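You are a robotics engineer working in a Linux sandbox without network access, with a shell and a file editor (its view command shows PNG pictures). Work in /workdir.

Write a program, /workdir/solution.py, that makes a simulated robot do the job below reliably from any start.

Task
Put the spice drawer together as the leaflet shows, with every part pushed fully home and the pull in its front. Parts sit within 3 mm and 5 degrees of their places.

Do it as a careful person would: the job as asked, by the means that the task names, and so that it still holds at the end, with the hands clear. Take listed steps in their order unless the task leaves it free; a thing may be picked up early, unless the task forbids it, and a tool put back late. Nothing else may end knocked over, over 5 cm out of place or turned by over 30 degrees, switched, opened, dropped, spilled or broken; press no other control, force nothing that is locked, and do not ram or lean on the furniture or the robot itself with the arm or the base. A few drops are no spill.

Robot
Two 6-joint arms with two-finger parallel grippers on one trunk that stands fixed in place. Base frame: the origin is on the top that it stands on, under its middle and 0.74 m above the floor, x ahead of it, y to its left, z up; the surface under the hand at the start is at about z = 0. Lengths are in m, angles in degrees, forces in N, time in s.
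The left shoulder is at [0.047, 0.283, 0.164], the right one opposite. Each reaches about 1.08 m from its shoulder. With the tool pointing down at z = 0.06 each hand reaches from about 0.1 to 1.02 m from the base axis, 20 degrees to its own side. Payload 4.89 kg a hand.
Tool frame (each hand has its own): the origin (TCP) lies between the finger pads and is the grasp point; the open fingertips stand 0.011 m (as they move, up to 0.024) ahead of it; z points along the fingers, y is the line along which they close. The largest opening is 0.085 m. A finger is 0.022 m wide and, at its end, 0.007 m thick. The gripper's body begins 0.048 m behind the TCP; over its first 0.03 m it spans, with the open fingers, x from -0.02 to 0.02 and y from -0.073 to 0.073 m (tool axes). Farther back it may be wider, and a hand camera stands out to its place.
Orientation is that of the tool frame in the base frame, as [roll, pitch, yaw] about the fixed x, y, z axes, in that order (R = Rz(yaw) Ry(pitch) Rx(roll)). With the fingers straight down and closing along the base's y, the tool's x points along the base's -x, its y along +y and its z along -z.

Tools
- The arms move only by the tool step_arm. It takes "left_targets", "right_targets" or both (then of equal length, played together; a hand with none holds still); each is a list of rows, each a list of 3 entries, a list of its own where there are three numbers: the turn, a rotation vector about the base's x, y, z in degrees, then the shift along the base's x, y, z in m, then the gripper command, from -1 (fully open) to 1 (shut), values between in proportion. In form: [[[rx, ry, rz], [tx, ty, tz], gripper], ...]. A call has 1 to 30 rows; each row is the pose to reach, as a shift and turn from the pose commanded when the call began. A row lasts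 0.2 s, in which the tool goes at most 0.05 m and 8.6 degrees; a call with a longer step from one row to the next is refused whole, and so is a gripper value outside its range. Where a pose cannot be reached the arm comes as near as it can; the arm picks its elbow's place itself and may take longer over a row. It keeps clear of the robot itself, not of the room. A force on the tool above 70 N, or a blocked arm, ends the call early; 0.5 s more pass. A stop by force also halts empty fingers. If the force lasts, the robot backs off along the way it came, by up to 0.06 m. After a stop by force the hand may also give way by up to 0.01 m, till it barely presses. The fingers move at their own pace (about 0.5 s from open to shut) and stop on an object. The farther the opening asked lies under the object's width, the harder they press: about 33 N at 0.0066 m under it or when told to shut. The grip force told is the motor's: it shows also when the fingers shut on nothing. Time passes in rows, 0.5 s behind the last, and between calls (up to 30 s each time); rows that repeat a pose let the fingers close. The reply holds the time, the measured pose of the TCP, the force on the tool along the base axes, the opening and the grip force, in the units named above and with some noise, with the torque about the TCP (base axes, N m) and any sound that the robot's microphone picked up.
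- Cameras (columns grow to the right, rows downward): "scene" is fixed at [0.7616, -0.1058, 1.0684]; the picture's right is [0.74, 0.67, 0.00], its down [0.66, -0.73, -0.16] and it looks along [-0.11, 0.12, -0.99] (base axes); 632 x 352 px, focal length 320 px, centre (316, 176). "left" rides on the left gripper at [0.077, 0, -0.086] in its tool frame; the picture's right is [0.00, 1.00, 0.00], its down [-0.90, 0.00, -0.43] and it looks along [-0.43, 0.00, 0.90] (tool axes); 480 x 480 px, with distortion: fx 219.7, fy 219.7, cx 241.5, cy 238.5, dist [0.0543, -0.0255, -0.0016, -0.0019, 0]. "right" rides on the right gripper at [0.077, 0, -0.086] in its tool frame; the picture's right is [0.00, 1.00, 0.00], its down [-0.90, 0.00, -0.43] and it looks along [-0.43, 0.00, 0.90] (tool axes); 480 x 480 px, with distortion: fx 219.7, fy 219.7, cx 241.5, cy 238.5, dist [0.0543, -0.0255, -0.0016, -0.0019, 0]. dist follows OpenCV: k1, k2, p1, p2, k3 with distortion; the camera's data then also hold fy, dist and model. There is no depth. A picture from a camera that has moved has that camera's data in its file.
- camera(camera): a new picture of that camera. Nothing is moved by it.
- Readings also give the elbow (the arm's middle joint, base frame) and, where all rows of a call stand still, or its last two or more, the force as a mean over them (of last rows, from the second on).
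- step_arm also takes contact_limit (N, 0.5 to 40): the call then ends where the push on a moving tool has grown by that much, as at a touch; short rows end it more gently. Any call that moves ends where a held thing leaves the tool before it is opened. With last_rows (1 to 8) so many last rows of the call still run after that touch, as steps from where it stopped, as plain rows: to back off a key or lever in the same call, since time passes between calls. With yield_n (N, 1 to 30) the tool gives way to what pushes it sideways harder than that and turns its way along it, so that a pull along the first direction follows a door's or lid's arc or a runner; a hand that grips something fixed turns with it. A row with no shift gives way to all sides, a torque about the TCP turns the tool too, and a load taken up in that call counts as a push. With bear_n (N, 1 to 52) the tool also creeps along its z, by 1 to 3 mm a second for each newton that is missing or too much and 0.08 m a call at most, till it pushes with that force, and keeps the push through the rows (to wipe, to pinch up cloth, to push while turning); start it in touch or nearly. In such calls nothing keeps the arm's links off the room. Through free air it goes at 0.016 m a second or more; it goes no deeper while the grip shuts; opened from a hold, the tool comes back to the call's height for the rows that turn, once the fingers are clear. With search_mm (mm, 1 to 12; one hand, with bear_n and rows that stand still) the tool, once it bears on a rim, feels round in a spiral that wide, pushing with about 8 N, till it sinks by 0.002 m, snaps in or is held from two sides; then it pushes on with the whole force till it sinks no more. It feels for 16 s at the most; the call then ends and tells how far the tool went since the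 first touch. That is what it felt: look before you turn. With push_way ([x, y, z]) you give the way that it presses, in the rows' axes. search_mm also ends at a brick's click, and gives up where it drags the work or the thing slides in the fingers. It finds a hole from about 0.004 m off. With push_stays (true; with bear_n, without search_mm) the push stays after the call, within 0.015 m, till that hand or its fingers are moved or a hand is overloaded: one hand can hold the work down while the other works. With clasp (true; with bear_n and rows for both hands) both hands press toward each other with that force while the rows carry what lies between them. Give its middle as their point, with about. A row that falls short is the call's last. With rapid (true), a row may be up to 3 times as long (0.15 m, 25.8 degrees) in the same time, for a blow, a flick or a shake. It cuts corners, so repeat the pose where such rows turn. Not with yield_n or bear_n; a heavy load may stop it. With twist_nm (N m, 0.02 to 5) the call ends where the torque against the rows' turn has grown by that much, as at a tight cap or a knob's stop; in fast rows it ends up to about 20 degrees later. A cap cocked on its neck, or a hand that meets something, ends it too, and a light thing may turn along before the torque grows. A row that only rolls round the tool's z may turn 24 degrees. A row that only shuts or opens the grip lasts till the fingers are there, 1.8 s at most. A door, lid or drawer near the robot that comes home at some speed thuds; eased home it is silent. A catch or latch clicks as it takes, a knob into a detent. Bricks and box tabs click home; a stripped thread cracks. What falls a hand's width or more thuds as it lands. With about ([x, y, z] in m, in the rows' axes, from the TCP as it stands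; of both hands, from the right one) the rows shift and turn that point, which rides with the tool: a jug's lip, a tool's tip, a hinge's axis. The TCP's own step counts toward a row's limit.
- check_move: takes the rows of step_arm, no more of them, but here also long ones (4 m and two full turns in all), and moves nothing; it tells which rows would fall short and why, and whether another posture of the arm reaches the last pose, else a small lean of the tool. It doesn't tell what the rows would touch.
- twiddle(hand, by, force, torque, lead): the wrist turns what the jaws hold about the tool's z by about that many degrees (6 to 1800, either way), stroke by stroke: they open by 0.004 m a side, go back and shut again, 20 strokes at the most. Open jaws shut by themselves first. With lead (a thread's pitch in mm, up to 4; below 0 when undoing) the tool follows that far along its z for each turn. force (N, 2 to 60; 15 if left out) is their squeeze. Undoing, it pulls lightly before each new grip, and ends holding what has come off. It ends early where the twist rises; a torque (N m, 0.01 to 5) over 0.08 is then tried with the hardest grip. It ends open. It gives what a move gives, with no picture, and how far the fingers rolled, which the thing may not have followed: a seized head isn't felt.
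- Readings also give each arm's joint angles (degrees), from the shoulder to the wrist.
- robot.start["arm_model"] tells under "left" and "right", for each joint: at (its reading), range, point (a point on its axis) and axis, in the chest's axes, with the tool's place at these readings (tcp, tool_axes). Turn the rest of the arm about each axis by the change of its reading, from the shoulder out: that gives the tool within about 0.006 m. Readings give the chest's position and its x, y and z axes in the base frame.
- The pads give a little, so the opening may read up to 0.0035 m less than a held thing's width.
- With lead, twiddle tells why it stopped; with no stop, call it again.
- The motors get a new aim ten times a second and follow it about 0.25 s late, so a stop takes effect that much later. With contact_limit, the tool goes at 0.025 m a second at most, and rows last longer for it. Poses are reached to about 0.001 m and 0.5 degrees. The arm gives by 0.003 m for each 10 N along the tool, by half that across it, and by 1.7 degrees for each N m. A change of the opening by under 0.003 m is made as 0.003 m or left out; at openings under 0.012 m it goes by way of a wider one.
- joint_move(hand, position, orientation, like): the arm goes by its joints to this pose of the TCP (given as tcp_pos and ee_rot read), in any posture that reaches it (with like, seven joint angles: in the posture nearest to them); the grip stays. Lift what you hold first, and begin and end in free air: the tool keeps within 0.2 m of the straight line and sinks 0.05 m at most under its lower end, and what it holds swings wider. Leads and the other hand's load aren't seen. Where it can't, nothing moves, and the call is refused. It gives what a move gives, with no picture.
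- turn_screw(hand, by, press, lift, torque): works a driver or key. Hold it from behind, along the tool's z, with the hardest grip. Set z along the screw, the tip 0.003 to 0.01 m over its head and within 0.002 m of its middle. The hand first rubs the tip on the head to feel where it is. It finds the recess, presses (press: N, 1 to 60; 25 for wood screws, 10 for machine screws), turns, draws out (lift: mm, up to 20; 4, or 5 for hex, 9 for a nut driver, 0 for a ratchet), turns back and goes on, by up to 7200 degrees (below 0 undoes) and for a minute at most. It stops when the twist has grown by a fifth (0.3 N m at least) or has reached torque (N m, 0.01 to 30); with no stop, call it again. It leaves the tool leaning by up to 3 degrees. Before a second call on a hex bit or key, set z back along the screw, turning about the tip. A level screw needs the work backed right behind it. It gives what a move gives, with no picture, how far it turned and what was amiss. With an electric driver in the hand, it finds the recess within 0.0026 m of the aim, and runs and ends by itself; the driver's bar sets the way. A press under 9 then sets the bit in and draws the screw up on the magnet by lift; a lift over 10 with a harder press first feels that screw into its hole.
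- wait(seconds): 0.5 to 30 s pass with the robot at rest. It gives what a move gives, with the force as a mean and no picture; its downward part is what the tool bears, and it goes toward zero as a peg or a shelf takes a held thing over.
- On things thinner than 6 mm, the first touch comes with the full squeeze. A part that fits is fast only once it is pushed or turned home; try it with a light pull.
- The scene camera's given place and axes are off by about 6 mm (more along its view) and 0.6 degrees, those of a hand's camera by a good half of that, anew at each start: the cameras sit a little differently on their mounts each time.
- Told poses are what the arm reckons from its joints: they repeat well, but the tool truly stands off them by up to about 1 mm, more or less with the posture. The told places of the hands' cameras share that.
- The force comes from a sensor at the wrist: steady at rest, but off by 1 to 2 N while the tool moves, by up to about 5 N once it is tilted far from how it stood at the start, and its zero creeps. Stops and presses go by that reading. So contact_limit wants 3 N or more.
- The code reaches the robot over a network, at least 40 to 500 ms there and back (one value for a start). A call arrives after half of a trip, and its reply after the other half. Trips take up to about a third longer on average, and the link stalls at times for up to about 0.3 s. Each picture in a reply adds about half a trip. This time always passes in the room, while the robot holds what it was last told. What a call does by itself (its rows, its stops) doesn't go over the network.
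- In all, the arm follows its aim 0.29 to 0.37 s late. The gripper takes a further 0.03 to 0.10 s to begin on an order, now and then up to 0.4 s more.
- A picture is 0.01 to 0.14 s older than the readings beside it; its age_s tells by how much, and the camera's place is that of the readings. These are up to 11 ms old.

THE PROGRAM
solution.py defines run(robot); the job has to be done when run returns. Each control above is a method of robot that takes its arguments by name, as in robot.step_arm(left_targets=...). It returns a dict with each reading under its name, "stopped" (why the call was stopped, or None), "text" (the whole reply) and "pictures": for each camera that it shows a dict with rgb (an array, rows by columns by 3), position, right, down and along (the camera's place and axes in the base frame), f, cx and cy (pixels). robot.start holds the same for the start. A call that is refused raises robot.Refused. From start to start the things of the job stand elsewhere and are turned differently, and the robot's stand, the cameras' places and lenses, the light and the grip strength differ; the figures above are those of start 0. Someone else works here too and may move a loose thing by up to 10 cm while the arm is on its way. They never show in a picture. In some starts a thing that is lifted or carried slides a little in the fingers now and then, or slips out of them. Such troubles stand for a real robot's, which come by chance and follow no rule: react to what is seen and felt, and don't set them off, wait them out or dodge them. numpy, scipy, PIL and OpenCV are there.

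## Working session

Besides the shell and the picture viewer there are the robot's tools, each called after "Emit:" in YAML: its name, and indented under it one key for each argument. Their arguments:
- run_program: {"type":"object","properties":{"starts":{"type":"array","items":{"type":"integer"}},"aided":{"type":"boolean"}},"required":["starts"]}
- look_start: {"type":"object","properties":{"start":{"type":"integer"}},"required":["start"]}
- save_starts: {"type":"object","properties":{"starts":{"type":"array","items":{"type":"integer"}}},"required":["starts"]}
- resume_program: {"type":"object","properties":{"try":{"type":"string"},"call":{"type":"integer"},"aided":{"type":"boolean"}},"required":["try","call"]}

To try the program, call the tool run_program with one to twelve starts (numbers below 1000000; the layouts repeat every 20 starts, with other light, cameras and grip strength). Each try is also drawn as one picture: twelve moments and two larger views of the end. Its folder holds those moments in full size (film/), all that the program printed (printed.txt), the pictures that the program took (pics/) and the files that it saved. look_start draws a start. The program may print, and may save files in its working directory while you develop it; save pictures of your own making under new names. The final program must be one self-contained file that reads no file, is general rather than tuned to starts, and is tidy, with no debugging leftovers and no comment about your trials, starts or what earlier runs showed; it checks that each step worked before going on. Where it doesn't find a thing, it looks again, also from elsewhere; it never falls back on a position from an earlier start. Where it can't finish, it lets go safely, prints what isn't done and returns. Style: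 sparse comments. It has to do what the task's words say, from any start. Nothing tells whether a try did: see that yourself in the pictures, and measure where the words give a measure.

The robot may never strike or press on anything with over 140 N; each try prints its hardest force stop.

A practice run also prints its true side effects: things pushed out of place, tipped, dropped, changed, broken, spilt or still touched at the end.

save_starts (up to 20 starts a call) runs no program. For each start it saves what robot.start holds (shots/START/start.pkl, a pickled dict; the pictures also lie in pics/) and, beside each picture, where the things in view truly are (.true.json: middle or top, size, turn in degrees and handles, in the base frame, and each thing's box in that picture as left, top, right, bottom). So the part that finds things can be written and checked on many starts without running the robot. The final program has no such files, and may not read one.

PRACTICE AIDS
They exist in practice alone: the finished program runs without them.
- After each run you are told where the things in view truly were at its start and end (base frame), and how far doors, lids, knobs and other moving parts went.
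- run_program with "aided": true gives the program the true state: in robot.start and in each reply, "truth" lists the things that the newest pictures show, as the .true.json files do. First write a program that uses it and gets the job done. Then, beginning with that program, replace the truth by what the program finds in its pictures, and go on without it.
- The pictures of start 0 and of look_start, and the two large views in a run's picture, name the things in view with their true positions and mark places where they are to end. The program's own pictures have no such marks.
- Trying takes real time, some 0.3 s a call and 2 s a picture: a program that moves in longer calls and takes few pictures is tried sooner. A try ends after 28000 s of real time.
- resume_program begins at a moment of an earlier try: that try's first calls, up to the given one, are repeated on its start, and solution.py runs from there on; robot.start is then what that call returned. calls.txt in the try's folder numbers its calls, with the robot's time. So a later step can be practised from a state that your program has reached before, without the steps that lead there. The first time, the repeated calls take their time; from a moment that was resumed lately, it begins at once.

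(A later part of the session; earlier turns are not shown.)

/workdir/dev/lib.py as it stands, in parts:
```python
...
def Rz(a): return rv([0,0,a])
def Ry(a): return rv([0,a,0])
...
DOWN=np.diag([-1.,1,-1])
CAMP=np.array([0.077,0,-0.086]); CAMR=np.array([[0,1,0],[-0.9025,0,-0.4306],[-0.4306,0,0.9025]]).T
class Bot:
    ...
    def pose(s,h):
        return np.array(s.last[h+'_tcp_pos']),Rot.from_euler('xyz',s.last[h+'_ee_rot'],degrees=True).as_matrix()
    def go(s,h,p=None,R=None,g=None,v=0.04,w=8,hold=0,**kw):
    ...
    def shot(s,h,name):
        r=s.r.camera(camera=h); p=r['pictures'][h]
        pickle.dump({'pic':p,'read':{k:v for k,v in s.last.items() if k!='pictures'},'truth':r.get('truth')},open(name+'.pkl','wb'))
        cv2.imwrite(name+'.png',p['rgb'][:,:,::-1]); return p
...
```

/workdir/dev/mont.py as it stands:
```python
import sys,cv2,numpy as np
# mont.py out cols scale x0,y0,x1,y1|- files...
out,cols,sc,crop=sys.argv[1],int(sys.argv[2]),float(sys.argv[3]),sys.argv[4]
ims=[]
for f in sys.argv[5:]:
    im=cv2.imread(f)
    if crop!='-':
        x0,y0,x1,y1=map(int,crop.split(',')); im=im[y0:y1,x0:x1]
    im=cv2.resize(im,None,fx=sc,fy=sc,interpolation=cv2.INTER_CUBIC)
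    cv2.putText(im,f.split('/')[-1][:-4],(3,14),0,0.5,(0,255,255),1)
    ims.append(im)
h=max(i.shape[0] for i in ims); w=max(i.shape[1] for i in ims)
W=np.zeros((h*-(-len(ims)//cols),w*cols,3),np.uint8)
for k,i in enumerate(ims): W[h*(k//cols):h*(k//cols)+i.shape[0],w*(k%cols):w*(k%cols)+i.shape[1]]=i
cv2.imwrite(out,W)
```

View /workdir/v/a.png

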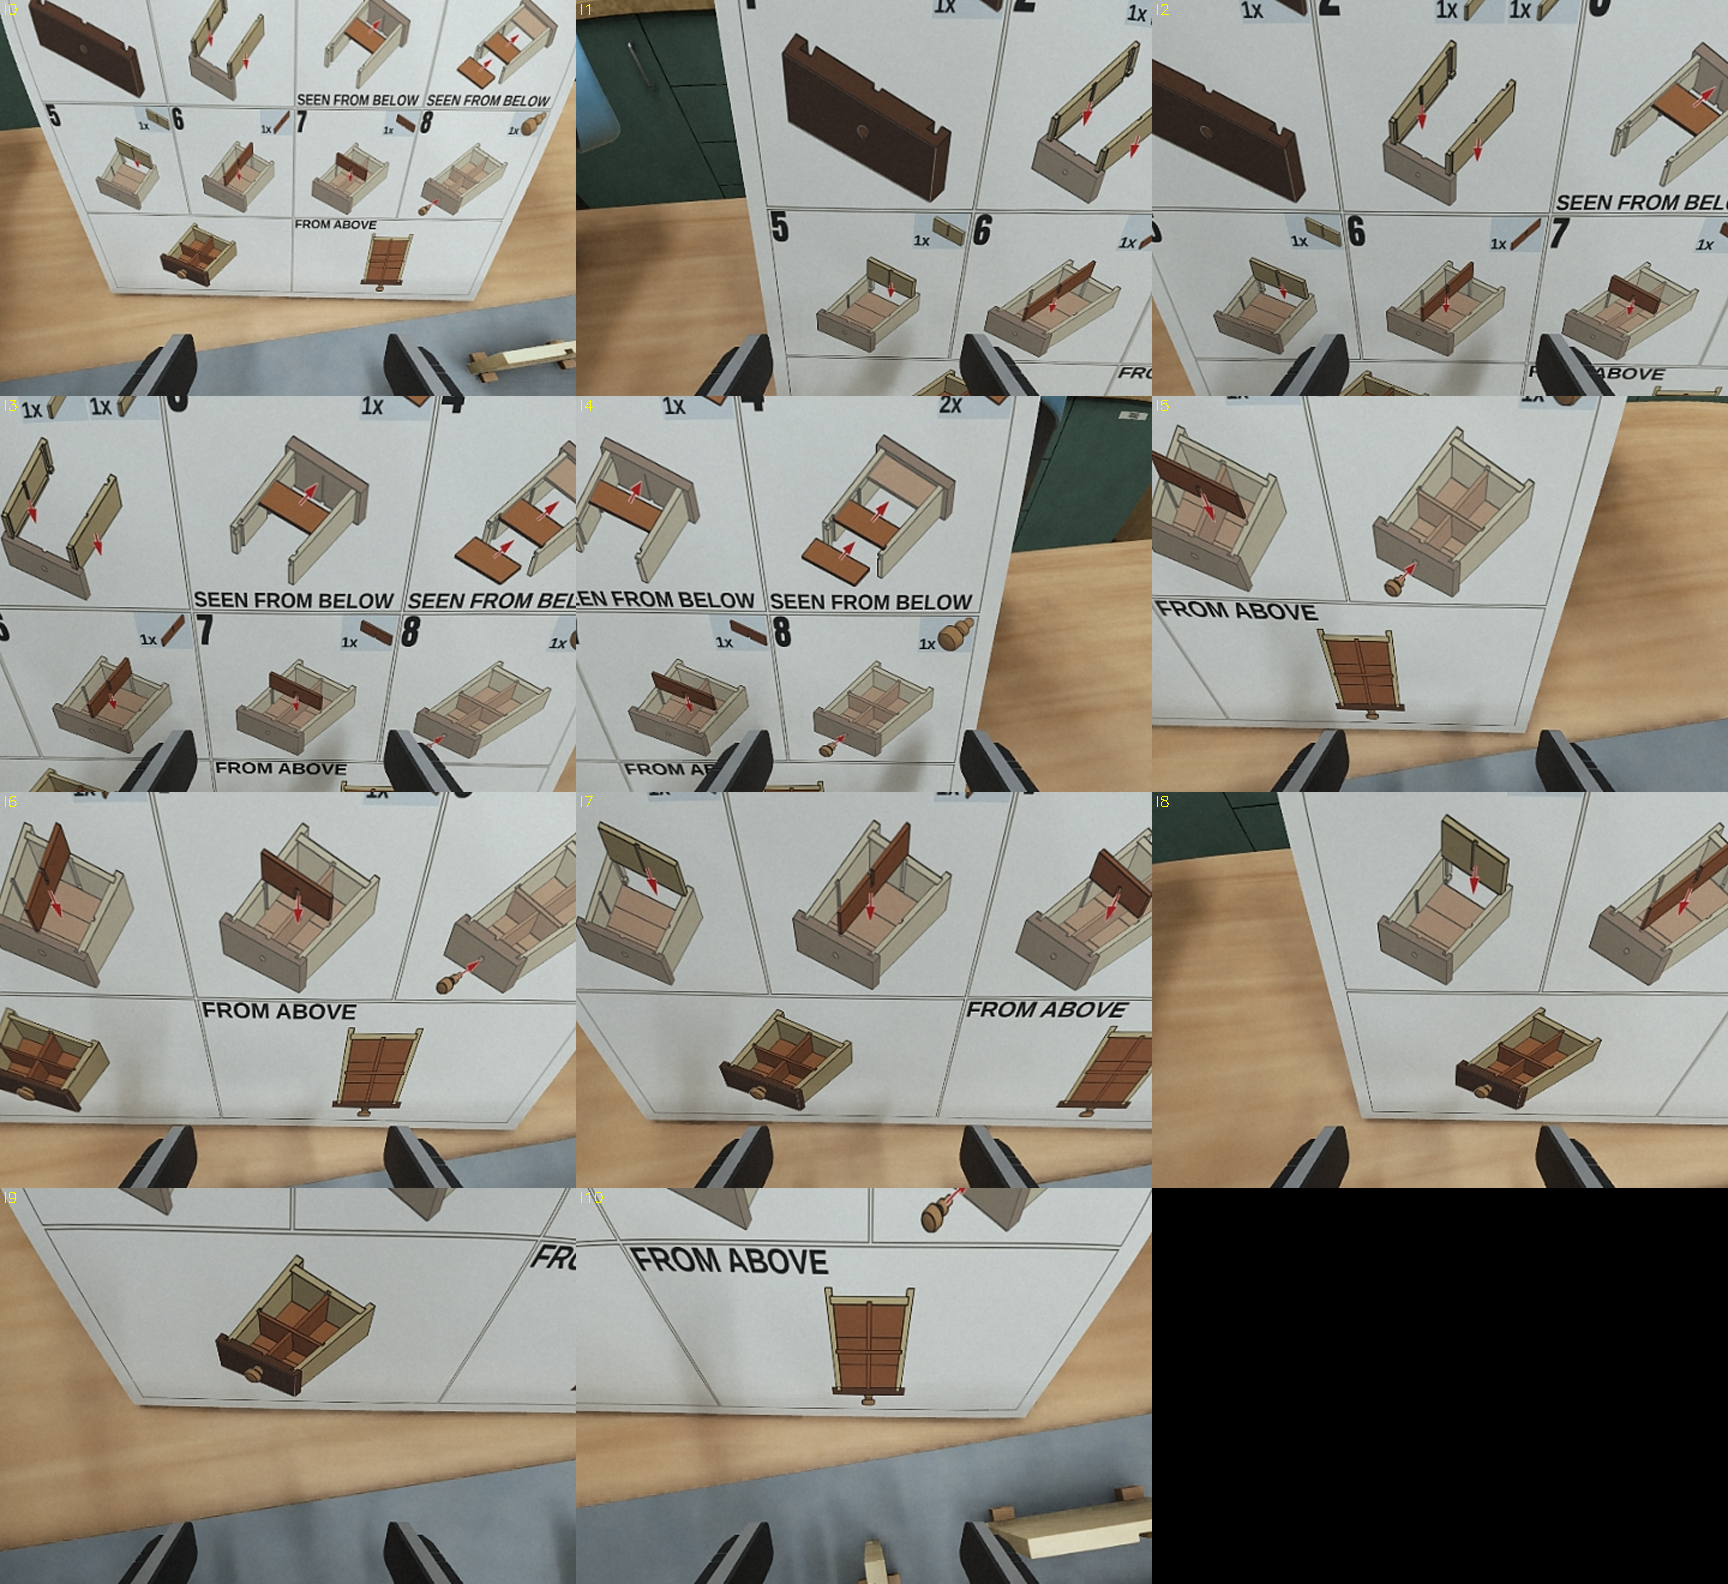

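```bash
cd /workdir; cat > dev/e2.py <<'EOF'
def run(robot):
    b=Bot(robot)
    def view(h,name,at,az,tilt,d,ext=0):
        # camera looks toward azimuth az, tilt from vertical
        z=Rz(az)@Ry(-tilt)@[0,0,-1]; pos=np.array(at)-d*z
        R=Rz(az)@Ry(-tilt-ext)@DOWN; p=pos-R@CAMP
        p0,R0=b.pose(h)
        if np.linalg.norm(p-p0)>0.03 or Rot.from_matrix(R@R0.T).magnitude()>0.3:
            b.go(h,[p0[0],p0[1],max(p0[2],0.14)]); b.go(h,[p[0],p[1],max(p[2],0.14)],R)
        b.go(h,p,R,hold=3); print(name,np.round(p,3),b.last[h+'_tcp_pos'])
        b.shot(h,name)
    b.go('right',[0.45,-0.45,0.3],DOWN)
    L='left'
    view(L,'f_top',[0.614,0.045,0.067],0,0,0.125)
    view(L,'f_topL',[0.614,0.1,0.067],0,0,0.11,10)
    view(L,'f_in',[0.605,0.045,0.04],0,40,0.1,15)
    view(L,'f_inL',[0.605,0.1,0.04],0,40,0.08,20)
    view(L,'sr_top',[0.521,0.205,0.061],90,0,0.13)
    view(L,'sr_topF',[0.59,0.205,0.061],90,0,0.11,10)
    view(L,'sr_topB',[0.45,0.205,0.061],90,0,0.11,10)
    view(L,'sr_in',[0.521,0.2,0.035],90,40,0.13,15)
    view(L,'sr_inF',[0.59,0.2,0.035],90,40,0.09,20)
    view(L,'sr_inB',[0.45,0.2,0.035],90,40,0.09,20)
    view(L,'sr_endB',[0.435,0.205,0.035],0,30,0.11,20)
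    view(L,'b_top',[0.44,0.335,0.061],0,0,0.125)
    view(L,'d_top',[0.53,0.335,0.045],0,0,0.14)
    view(L,'d_in',[0.53,0.335,0.03],0,30,0.13,15)
    view(L,'p_top',[0.649,0.301,0.022],0,0,0.12,10)
    view(L,'p_side',[0.649,0.301,0.022],-90,40,0.09,20)
    view(L,'sr_out',[0.521,0.21,0.035],-90,35,0.14,15)
    view(L,'p_side2',[0.649,0.301,0.022],-160,40,0.09,20)
    view(L,'d_out',[0.56,0.335,0.027],-170,45,0.11,15)
    view(L,'b_out',[0.44,0.335,0.035],-170,25,0.13,15)
    view(L,'f_out',[0.623,0.045,0.038],-170,45,0.11,15)
    b.go(L,[0.6,0.3,0.3],Rz(-90)@DOWN)
    R='right'
    view(R,'s_top',[0.54,-0.255,0.024],0,0,0.15)
    view(R,'s_side',[0.54,-0.255,0.024],90,45,0.15,15)
    view(R,'s_end',[0.455,-0.255,0.024],0,45,0.1,15)
    view(R,'sl_top',[0.521,-0.115,0.061],-90,0,0.13)
    view(R,'sl_in',[0.521,-0.11,0.035],-90,40,0.13,15)
    view(R,'sl_inB',[0.45,-0.11,0.035],-90,40,0.09,20)
EOF
cat dev/lib.py dev/e2.py > solution.py
```

```text
(no output)
```

Emit:
run_program:
  starts: [2]
  aided: true

```text
start 2: the program ran to its end; ended at 133 s after 110 calls; force stops 0; side effects: none; picture: runs/005_start2/film.png
truly, at the start (base frame, m): left drawer side middle [0.521, -0.165, 0.035], turned 90.0 degrees; right drawer side middle [0.521, 0.155, 0.035], turned 90.0 degrees; cedar bottom slat middle [0.455, -0.305, 0.021], turned 93.0 degrees; cedar bottom slat middle [0.54, -0.305, 0.021], turned 88.0 degrees; cedar bottom slat middle [0.625, -0.305, 0.021], turned 92.0 degrees; ash drawer back middle [0.44, 0.285, 0.035], turned 90.0 degrees; long cherry divider middle [0.5, 0.295, 0.027], turned 90.0 degrees; short cherry divider middle [0.56, 0.285, 0.027], turned 90.0 degrees; turned beech pull middle [0.649, 0.251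, 0.022], turned 90.0 degrees; walnut drawer front middle [0.614, -0.005, 0.038], turned 90.0 degrees; spice drawer kit board middle [0.55, -0.005, 0.011], turned 90.0 degrees; spice drawer leaflet middle [0.203, -0.023, 0.133], turned 90.0 degrees
truly, at the end (base frame, m): left drawer side middle [0.521, -0.165, 0.035], turned 90.0 degrees; right drawer side middle [0.521, 0.155, 0.035], turned 90.0 degrees; cedar bottom slat middle [0.455, -0.305, 0.021], turned 93.0 degrees; cedar bottom slat middle [0.54, -0.305, 0.021], turned 88.0 degrees; cedar bottom slat middle [0.625, -0.305, 0.021], turned 92.0 degrees; ash drawer back middle [0.44, 0.285, 0.035], turned 90.0 degrees; long cherry divider middle [0.5, 0.295, 0.027], turned 90.0 degrees; short cherry divider middle [0.56, 0.285, 0.027], turned 90.0 degrees; turned beech pull middle [0.649, 0.251, 0.022], turned 90.0 degrees; spice drawer kit board middle [0.55, -0.005, 0.011], turned 90.0 degrees; walnut drawer front middle [0.614, -0.005, 0.038], turned 90.0 degrees; spice drawer leaflet middle [0.203, 0.0, 0.133], turned 91.0 degrees
f_top [0.691 0.045 0.106] [0.6913, 0.0458, 0.1065]
f_topL [0.705 0.1   0.106] [0.7047, 0.1003, 0.1054]
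f_in [0.655 0.045 0.13 ] [0.6547, 0.0452, 0.1301]
f_inL [0.667 0.1   0.125] [0.6666, 0.0995, 0.125]
sr_top [0.521 0.282 0.105] [0.5202, 0.2826, 0.1051]
sr_topF [0.59  0.296 0.1  ] [0.5891, 0.2959, 0.0996]
sr_topB [0.45  0.296 0.1  ] [0.45, 0.2955, 0.0996]
sr_in [0.521 0.231 0.148] [0.5205, 0.2315, 0.1492]
sr_inF [0.59  0.255 0.128] [0.5893, 0.2542, 0.1283]
sr_inB [0.45  0.255 0.128] [0.4496, 0.2551, 0.128]
sr_endB [0.495 0.205 0.134] [0.4953, 0.2054, 0.1336]
b_top [0.517 0.335 0.1  ] [0.5169, 0.335, 0.1001]
d_top [0.607 0.335 0.099] [0.607, 0.3349, 0.0988]
d_in [0.58  0.335 0.136] [0.5802, 0.3352, 0.1356]
p_top [0.74  0.301 0.071] [0.7403, 0.3013, 0.0708]
p_side [0.649 0.246 0.115] [0.6489, 0.2452, 0.1143]
sr_out [0.521 0.175 0.153] [0.5218, 0.1746, 0.1536]
p_side2 [0.597 0.282 0.115] [0.5972, 0.2824, 0.114]
d_out [0.525 0.329 0.128] [0.5292, 0.3229, 0.1339]
b_out [0.382 0.325 0.136] [0.4196, 0.3207, 0.1383]
f_out [0.588 0.039 0.139] [0.5885, 0.0394, 0.1398]
s_top [ 0.617 -0.255  0.088] [0.6176, -0.2544, 0.0883]
s_side [ 0.54  -0.248  0.154] [0.5394, -0.2486, 0.1531]
s_end [ 0.497 -0.255  0.118] [0.4973, -0.2556, 0.1181]
sl_top [ 0.521 -0.192  0.105] [0.521, -0.1917, 0.1049]
sl_in [ 0.521 -0.141  0.148] [0.5214, -0.1409, 0.1483]
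sl_inB [ 0.45  -0.165  0.128] [0.4498, -0.1656, 0.1275]
```

```bash
cd /workdir; python3 dev/mont.py v/a.png 3 1.3 0,0,480,300 runs/005_start2/{f_top,f_in,f_out,sr_top,sr_in,sr_inF,sr_inB,sr_endB,b_top,d_in,p_side,p_side2,d_out,s_side,sl_in}.png
```

```text
(no output)
```

View /workdir/v/a.png

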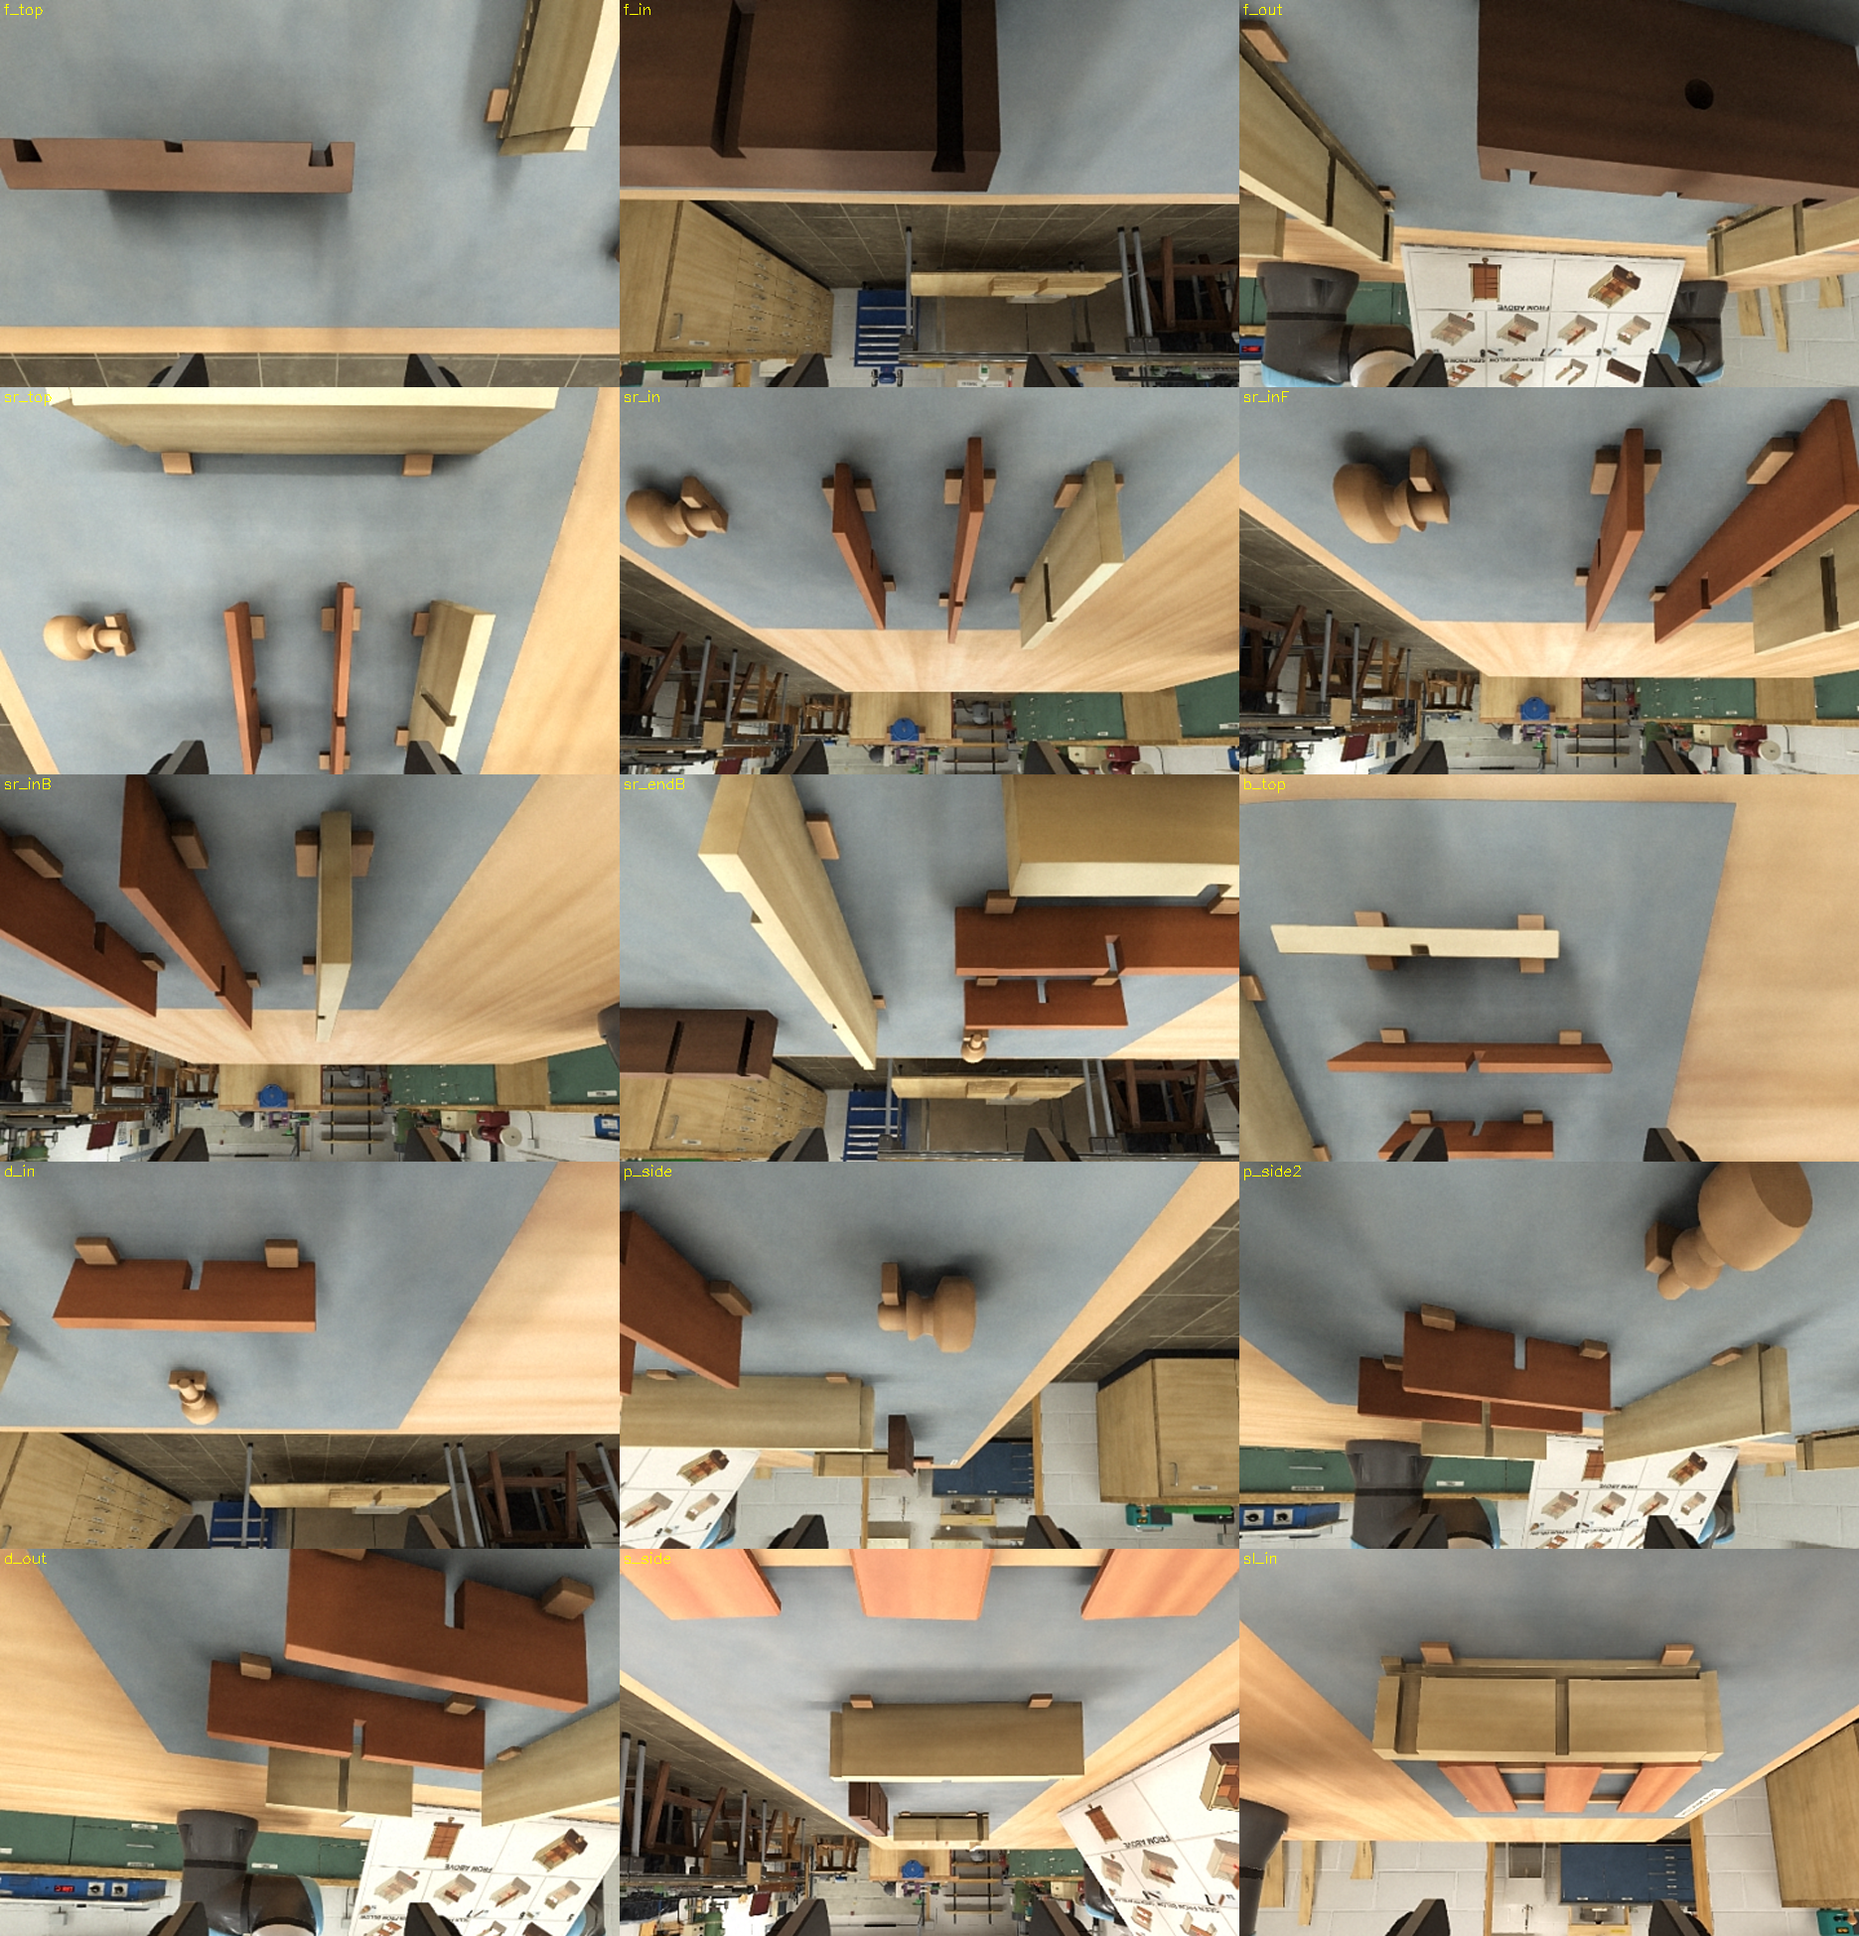

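```bash
cd /workdir; cat > dev/e2.py <<'EOF'
def run(robot):
    b=Bot(robot)
    O=np.array([0.55,-0.005,0])
    def view(h,name,at,az,tilt,d,ext=0):
        at=O+np.array(at)/1000
        z=Rz(az)@Ry(-tilt)@[0,0,-1]; pos=np.array(at)-d*z
        R=Rz(az)@Ry(-tilt-ext)@DOWN; p=pos-R@CAMP
        p0,R0=b.pose(h)
        if np.linalg.norm(p-p0)>0.03 or Rot.from_matrix(R@R0.T).magnitude()>0.3:
            b.go(h,[p0[0],p0[1],max(p0[2],0.15)]); b.go(h,[p[0],p[1],max(p[2],0.15)],R)
        b.go(h,p,R,hold=3)
        b.shot(h,name)
    b.go('right',[0.45,-0.5,0.3],DOWN)
    L='left'
    view(L,'f_top',[64,0,67],0,0,0.125)
    view(L,'f_topL',[62,57,67],0,0,0.075,15)
    view(L,'f_in',[55,0,38],0,45,0.11,-5)
    view(L,'f_inL',[55,57,38],0,45,0.085,5)
    view(L,'sr_endB',[-116,160,35],0,45,0.10,0)
    view(L,'b_top',[-110,290,61],0,0,0.125)
    view(L,'b_topE',[-110,340,61],0,0,0.075,15)
    view(L,'ld_top',[-50,300,45],0,0,0.15)
    view(L,'ld_in',[-50,300,27],0,35,0.15,0)
    view(L,'sd_in',[10,290,27],0,35,0.12,0)
    view(L,'p_top',[99,256,22],0,0,0.08,20)
    view(L,'sr_top',[-29,160,61],90,0,0.135)
    view(L,'sr_topF',[52,160,61],90,0,0.075,15)
    view(L,'sr_topB',[-103,158,61],90,0,0.075,15)
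    view(L,'sr_in',[-29,155,35],90,50,0.14,-5)
    view(L,'sr_inF',[48,155,35],90,55,0.08,5)
    view(L,'sr_inB',[-103,155,35],90,55,0.08,5)
    view(L,'p_side',[99,256,22],-90,55,0.08,10)
    view(L,'sr_out',[-29,165,35],-90,35,0.14,0)
    view(L,'b_end',[-110,346,35],-90,55,0.09,5)
    view(L,'sr_endF',[58,160,35],-165,55,0.09,5)
    view(L,'f_out',[73,0,38],-165,55,0.11,-5)
    b.go(L,[0.6,0.3,0.3],Rz(-90)@DOWN)
    R='right'
    view(R,'s_top',[-10,-300,24],0,0,0.15)
    view(R,'s_end',[-119,-300,21],0,55,0.1,5)
    view(R,'s_side',[-10,-356,21],90,60,0.09,5)
    view(R,'sl_top',[-29,-160,61],-90,0,0.135)
    view(R,'sl_in',[-29,-155,35],-90,50,0.14,-5)
EOF
cat dev/lib.py dev/e2.py > solution.py
cat > dev/ortho.py <<'EOF'
import pickle,numpy as np,cv2
def proj(p,X):
    C=np.array([p['right'],p['down'],p['along']]); q=(X-p['position'])@C.T
    x,y=q[...,0]/q[...,2],q[...,1]/q[...,2]
    k1,k2,p1,p2,k3=p.get('dist',np.zeros(5)); r=x*x+y*y; f=1+k1*r+k2*r*r+k3*r**3
    xd=x*f+2*p1*x*y+p2*(r+2*x*x); yd=y*f+p1*(r+2*y*y)+2*p2*x*y
    return np.stack([p['f']*xd+p['cx'],p.get('fy',p['f'])*yd+p['cy']],-1)
def ortho(p,O,ax,val,ur,vr,s=10,gam=1,name='',R=np.eye(3)):
    # ax: 'xy' -> u along x, v along y ; third fixed at val (mm)
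    i,j=['xyz'.index(c) for c in ax]; k=3-i-j
    u=np.linspace(ur[0],ur[1],int(abs(ur[1]-ur[0])*s)+1); v=np.linspace(vr[0],vr[1],int(abs(vr[1]-vr[0])*s)+1)
    X=np.zeros((len(v),len(u),3)); X[...,i]=u[None]; X[...,j]=v[:,None]; X[...,k]=val
    m=proj(p,X@R.T/1000+O).astype(np.float32)
    im=cv2.remap(p['rgb'][:,:,::-1],m[...,0],m[...,1],cv2.INTER_CUBIC)
    im=(255*(im/255.)**gam).astype(np.uint8)
    im=cv2.copyMakeBorder(im,22,2,32,4,cv2.BORDER_CONSTANT,value=(255,255,255))
    st=5 if s>=7 else 10
    for a in range(int(min(ur)),int(max(ur))+1):
        x=32+int(round(abs(a-ur[0])*s)); cv2.line(im,(x,22),(x,22-(8 if a%5==0 else 3)),(0,0,0))
        if a%st==0: cv2.putText(im,str(a),(x-10,11),0,0.35,(0,0,0))
    for a in range(int(min(vr)),int(max(vr))+1):
        y=22+int(round(abs(a-vr[0])*s)); cv2.line(im,(32,y),(32-(8 if a%5==0 else 3),y),(0,0,0))
        if a%st==0: cv2.putText(im,str(a),(0,y+3),0,0.33,(0,0,0))
    cv2.putText(im,name,(36,36),0,0.45,(0,255,255))
    return im
def pack(ims,W=1800,out='v/a.png'):
    rows=[[]];x=0
    for i in ims:
        if x+i.shape[1]>W and rows[-1]: rows.append([]);x=0
        rows[-1].append(i);x+=i.shape[1]
    W=max(sum(i.shape[1] for i in r) for r in rows)
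    H=sum(max(i.shape[0] for i in r) for r in rows); M=np.full((H,W,3),255,np.uint8); y=0
    for r in rows:
        x=0
        for i in r: M[y:y+i.shape[0],x:x+i.shape[1]]=i; x+=i.shape[1]
        y+=max(i.shape[0] for i in r)
    cv2.imwrite(out,M)
EOF
```

```text
(no output)
```

Emit:
run_program:
  starts: [2]

```text
start 2: the program ran to its end; ended at 124 s after 110 calls; force stops 0; side effects: none; picture: runs/006_start2/film.png
truly, at the start (base frame, m): left drawer side middle [0.521, -0.165, 0.035], turned 90.0 degrees; right drawer side middle [0.521, 0.155, 0.035], turned 90.0 degrees; cedar bottom slat middle [0.455, -0.305, 0.021], turned 93.0 degrees; cedar bottom slat middle [0.54, -0.305, 0.021], turned 88.0 degrees; cedar bottom slat middle [0.625, -0.305, 0.021], turned 92.0 degrees; ash drawer back middle [0.44, 0.285, 0.035], turned 90.0 degrees; long cherry divider middle [0.5, 0.295, 0.027], turned 90.0 degrees; short cherry divider middle [0.56, 0.285, 0.027], turned 90.0 degrees; turned beech pull middle [0.649, 0.251, 0.022], turned 90.0 degrees; walnut drawer front middle [0.614, -0.005, 0.038], turned 90.0 degrees; spice drawer kit board middle [0.55, -0.005, 0.011], turned 90.0 degrees; spice drawer leaflet middle [0.203, -0.023, 0.133], turned 90.0 degrees
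truly, at the end (base frame, m): left drawer side middle [0.521, -0.165, 0.035], turned 90.0 degrees; right drawer side middle [0.521, 0.155, 0.035], turned 90.0 degrees; cedar bottom slat middle [0.455, -0.305, 0.021], turned 93.0 degrees; cedar bottom slat middle [0.54, -0.305, 0.021], turned 88.0 degrees; cedar bottom slat middle [0.625, -0.305, 0.021], turned 92.0 degrees; ash drawer back middle [0.44, 0.285, 0.035], turned 90.0 degrees; long cherry divider middle [0.5, 0.295, 0.027], turned 90.0 degrees; short cherry divider middle [0.56, 0.285, 0.027], turned 90.0 degrees; spice drawer kit board middle [0.55, -0.005, 0.011], turned 90.0 degrees; walnut drawer front middle [0.614, -0.005, 0.038], turned 90.0 degrees; spice drawer leaflet middle [0.201, -0.023, 0.133], turned 93.0 degrees
```

```bash
cd /workdir; cat > dev/o1.py <<'EOF'
from ortho import *
O=np.array([0.55,-0.005,0])
def o(n,*a,**k): return ortho(pickle.load(open(f'runs/006_start2/{n}.pkl','rb'))['pic'],O,*a,name=n,**k)
pack([o('f_top','yx',67,(-76,76),(48,80),7,0.7),o('f_topL','yx',67,(42,76),(48,80),14,0.7),
o('f_in','yz',55,(-76,76),(72,4),6,0.5),o('f_out','yz',73,(-76,76),(72,4),5,0.5),
o('sr_top','xy',61,(-122,64),(170,150),9),o('sr_topF','xy',61,(36,66),(172,148),14),o('sr_topB','xy',61,(-122,-90),(172,148),14),o('b_topE','yx',61,(325,355),(-122,-98),14),
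o('b_top','yx',61,(228,352),(-120,-100),9)])
EOF
PYTHONPATH=dev python3 dev/o1.py
```

```text
Traceback (most recent call last):
  File "/workdir/dev/o1.py", line 1, in <module>
    from ortho import *
  File "/workdir/dev/ortho.py", line 1, in <module>
    import pickle,numpy as np,cv2
ModuleNotFoundError: No module named 'cv2'
```

View /workdir/v/a.png

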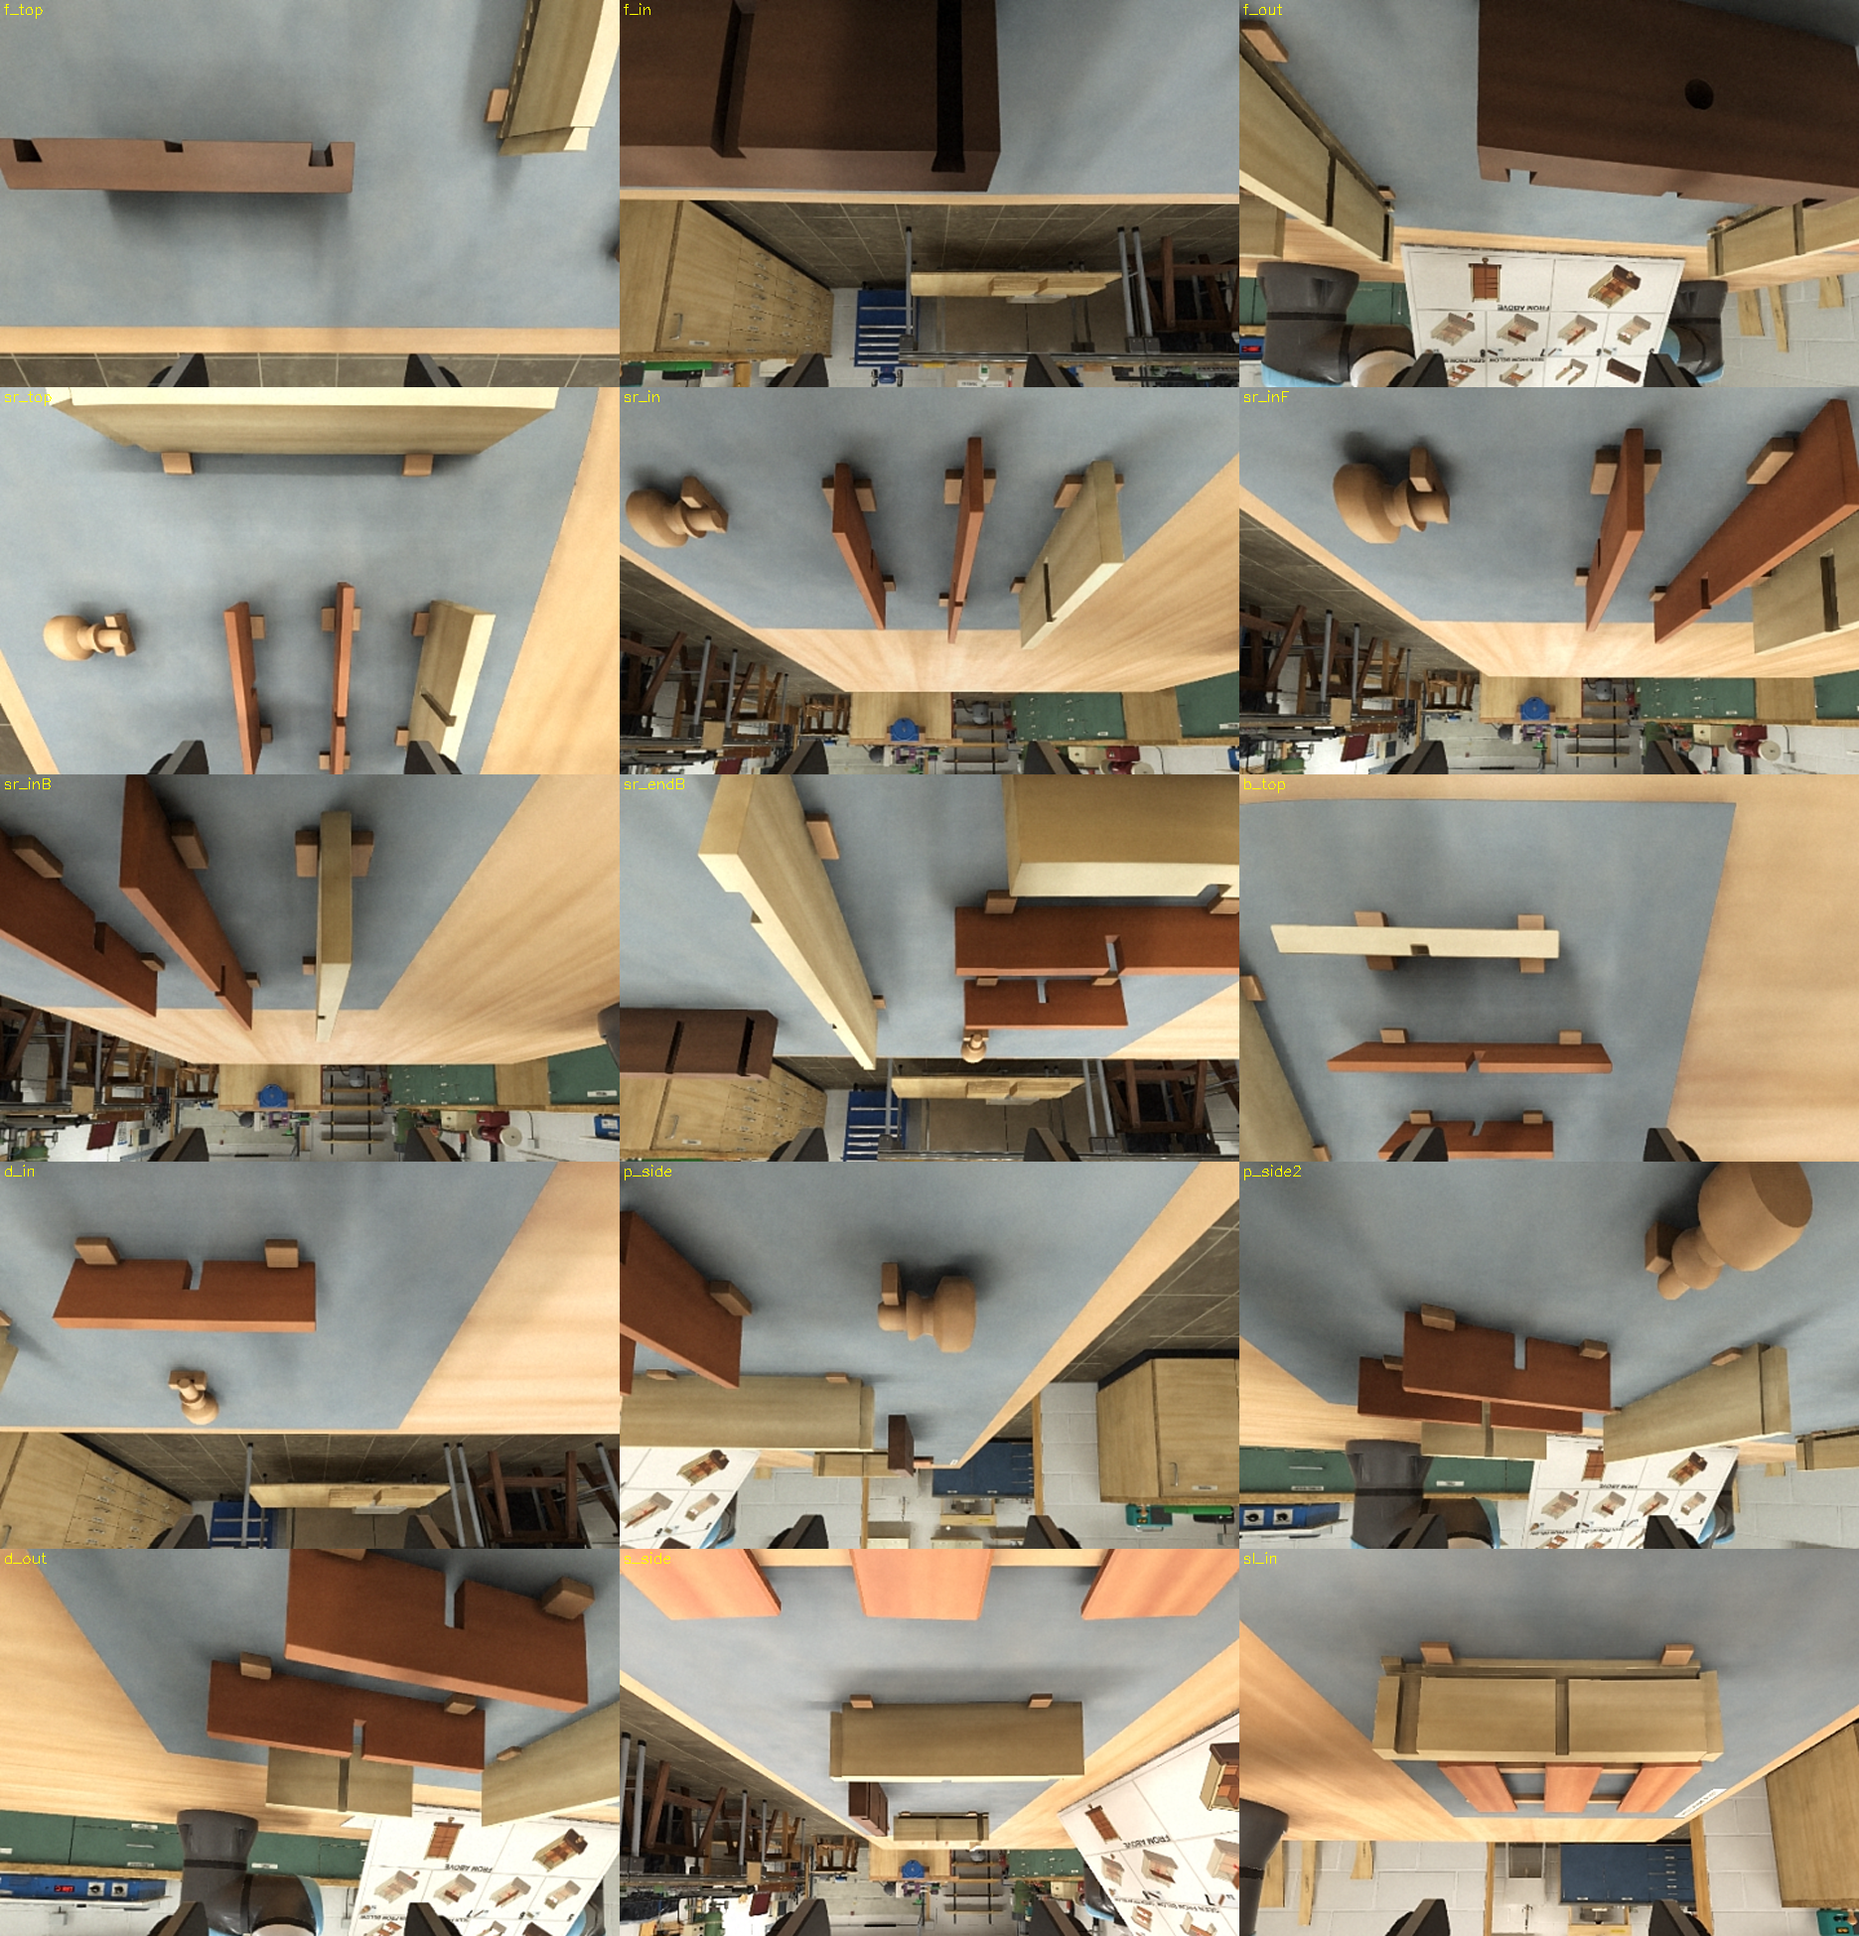

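```bash
cd /workdir; echo $PYTHONPATH; rm v/a.png; python3 dev/o1.py; python3 -c "import cv2,scipy,numpy; print(cv2.__version__,scipy.__version__,numpy.__version__)"
```

```text
4.12.0 1.16.1 2.3.5
```

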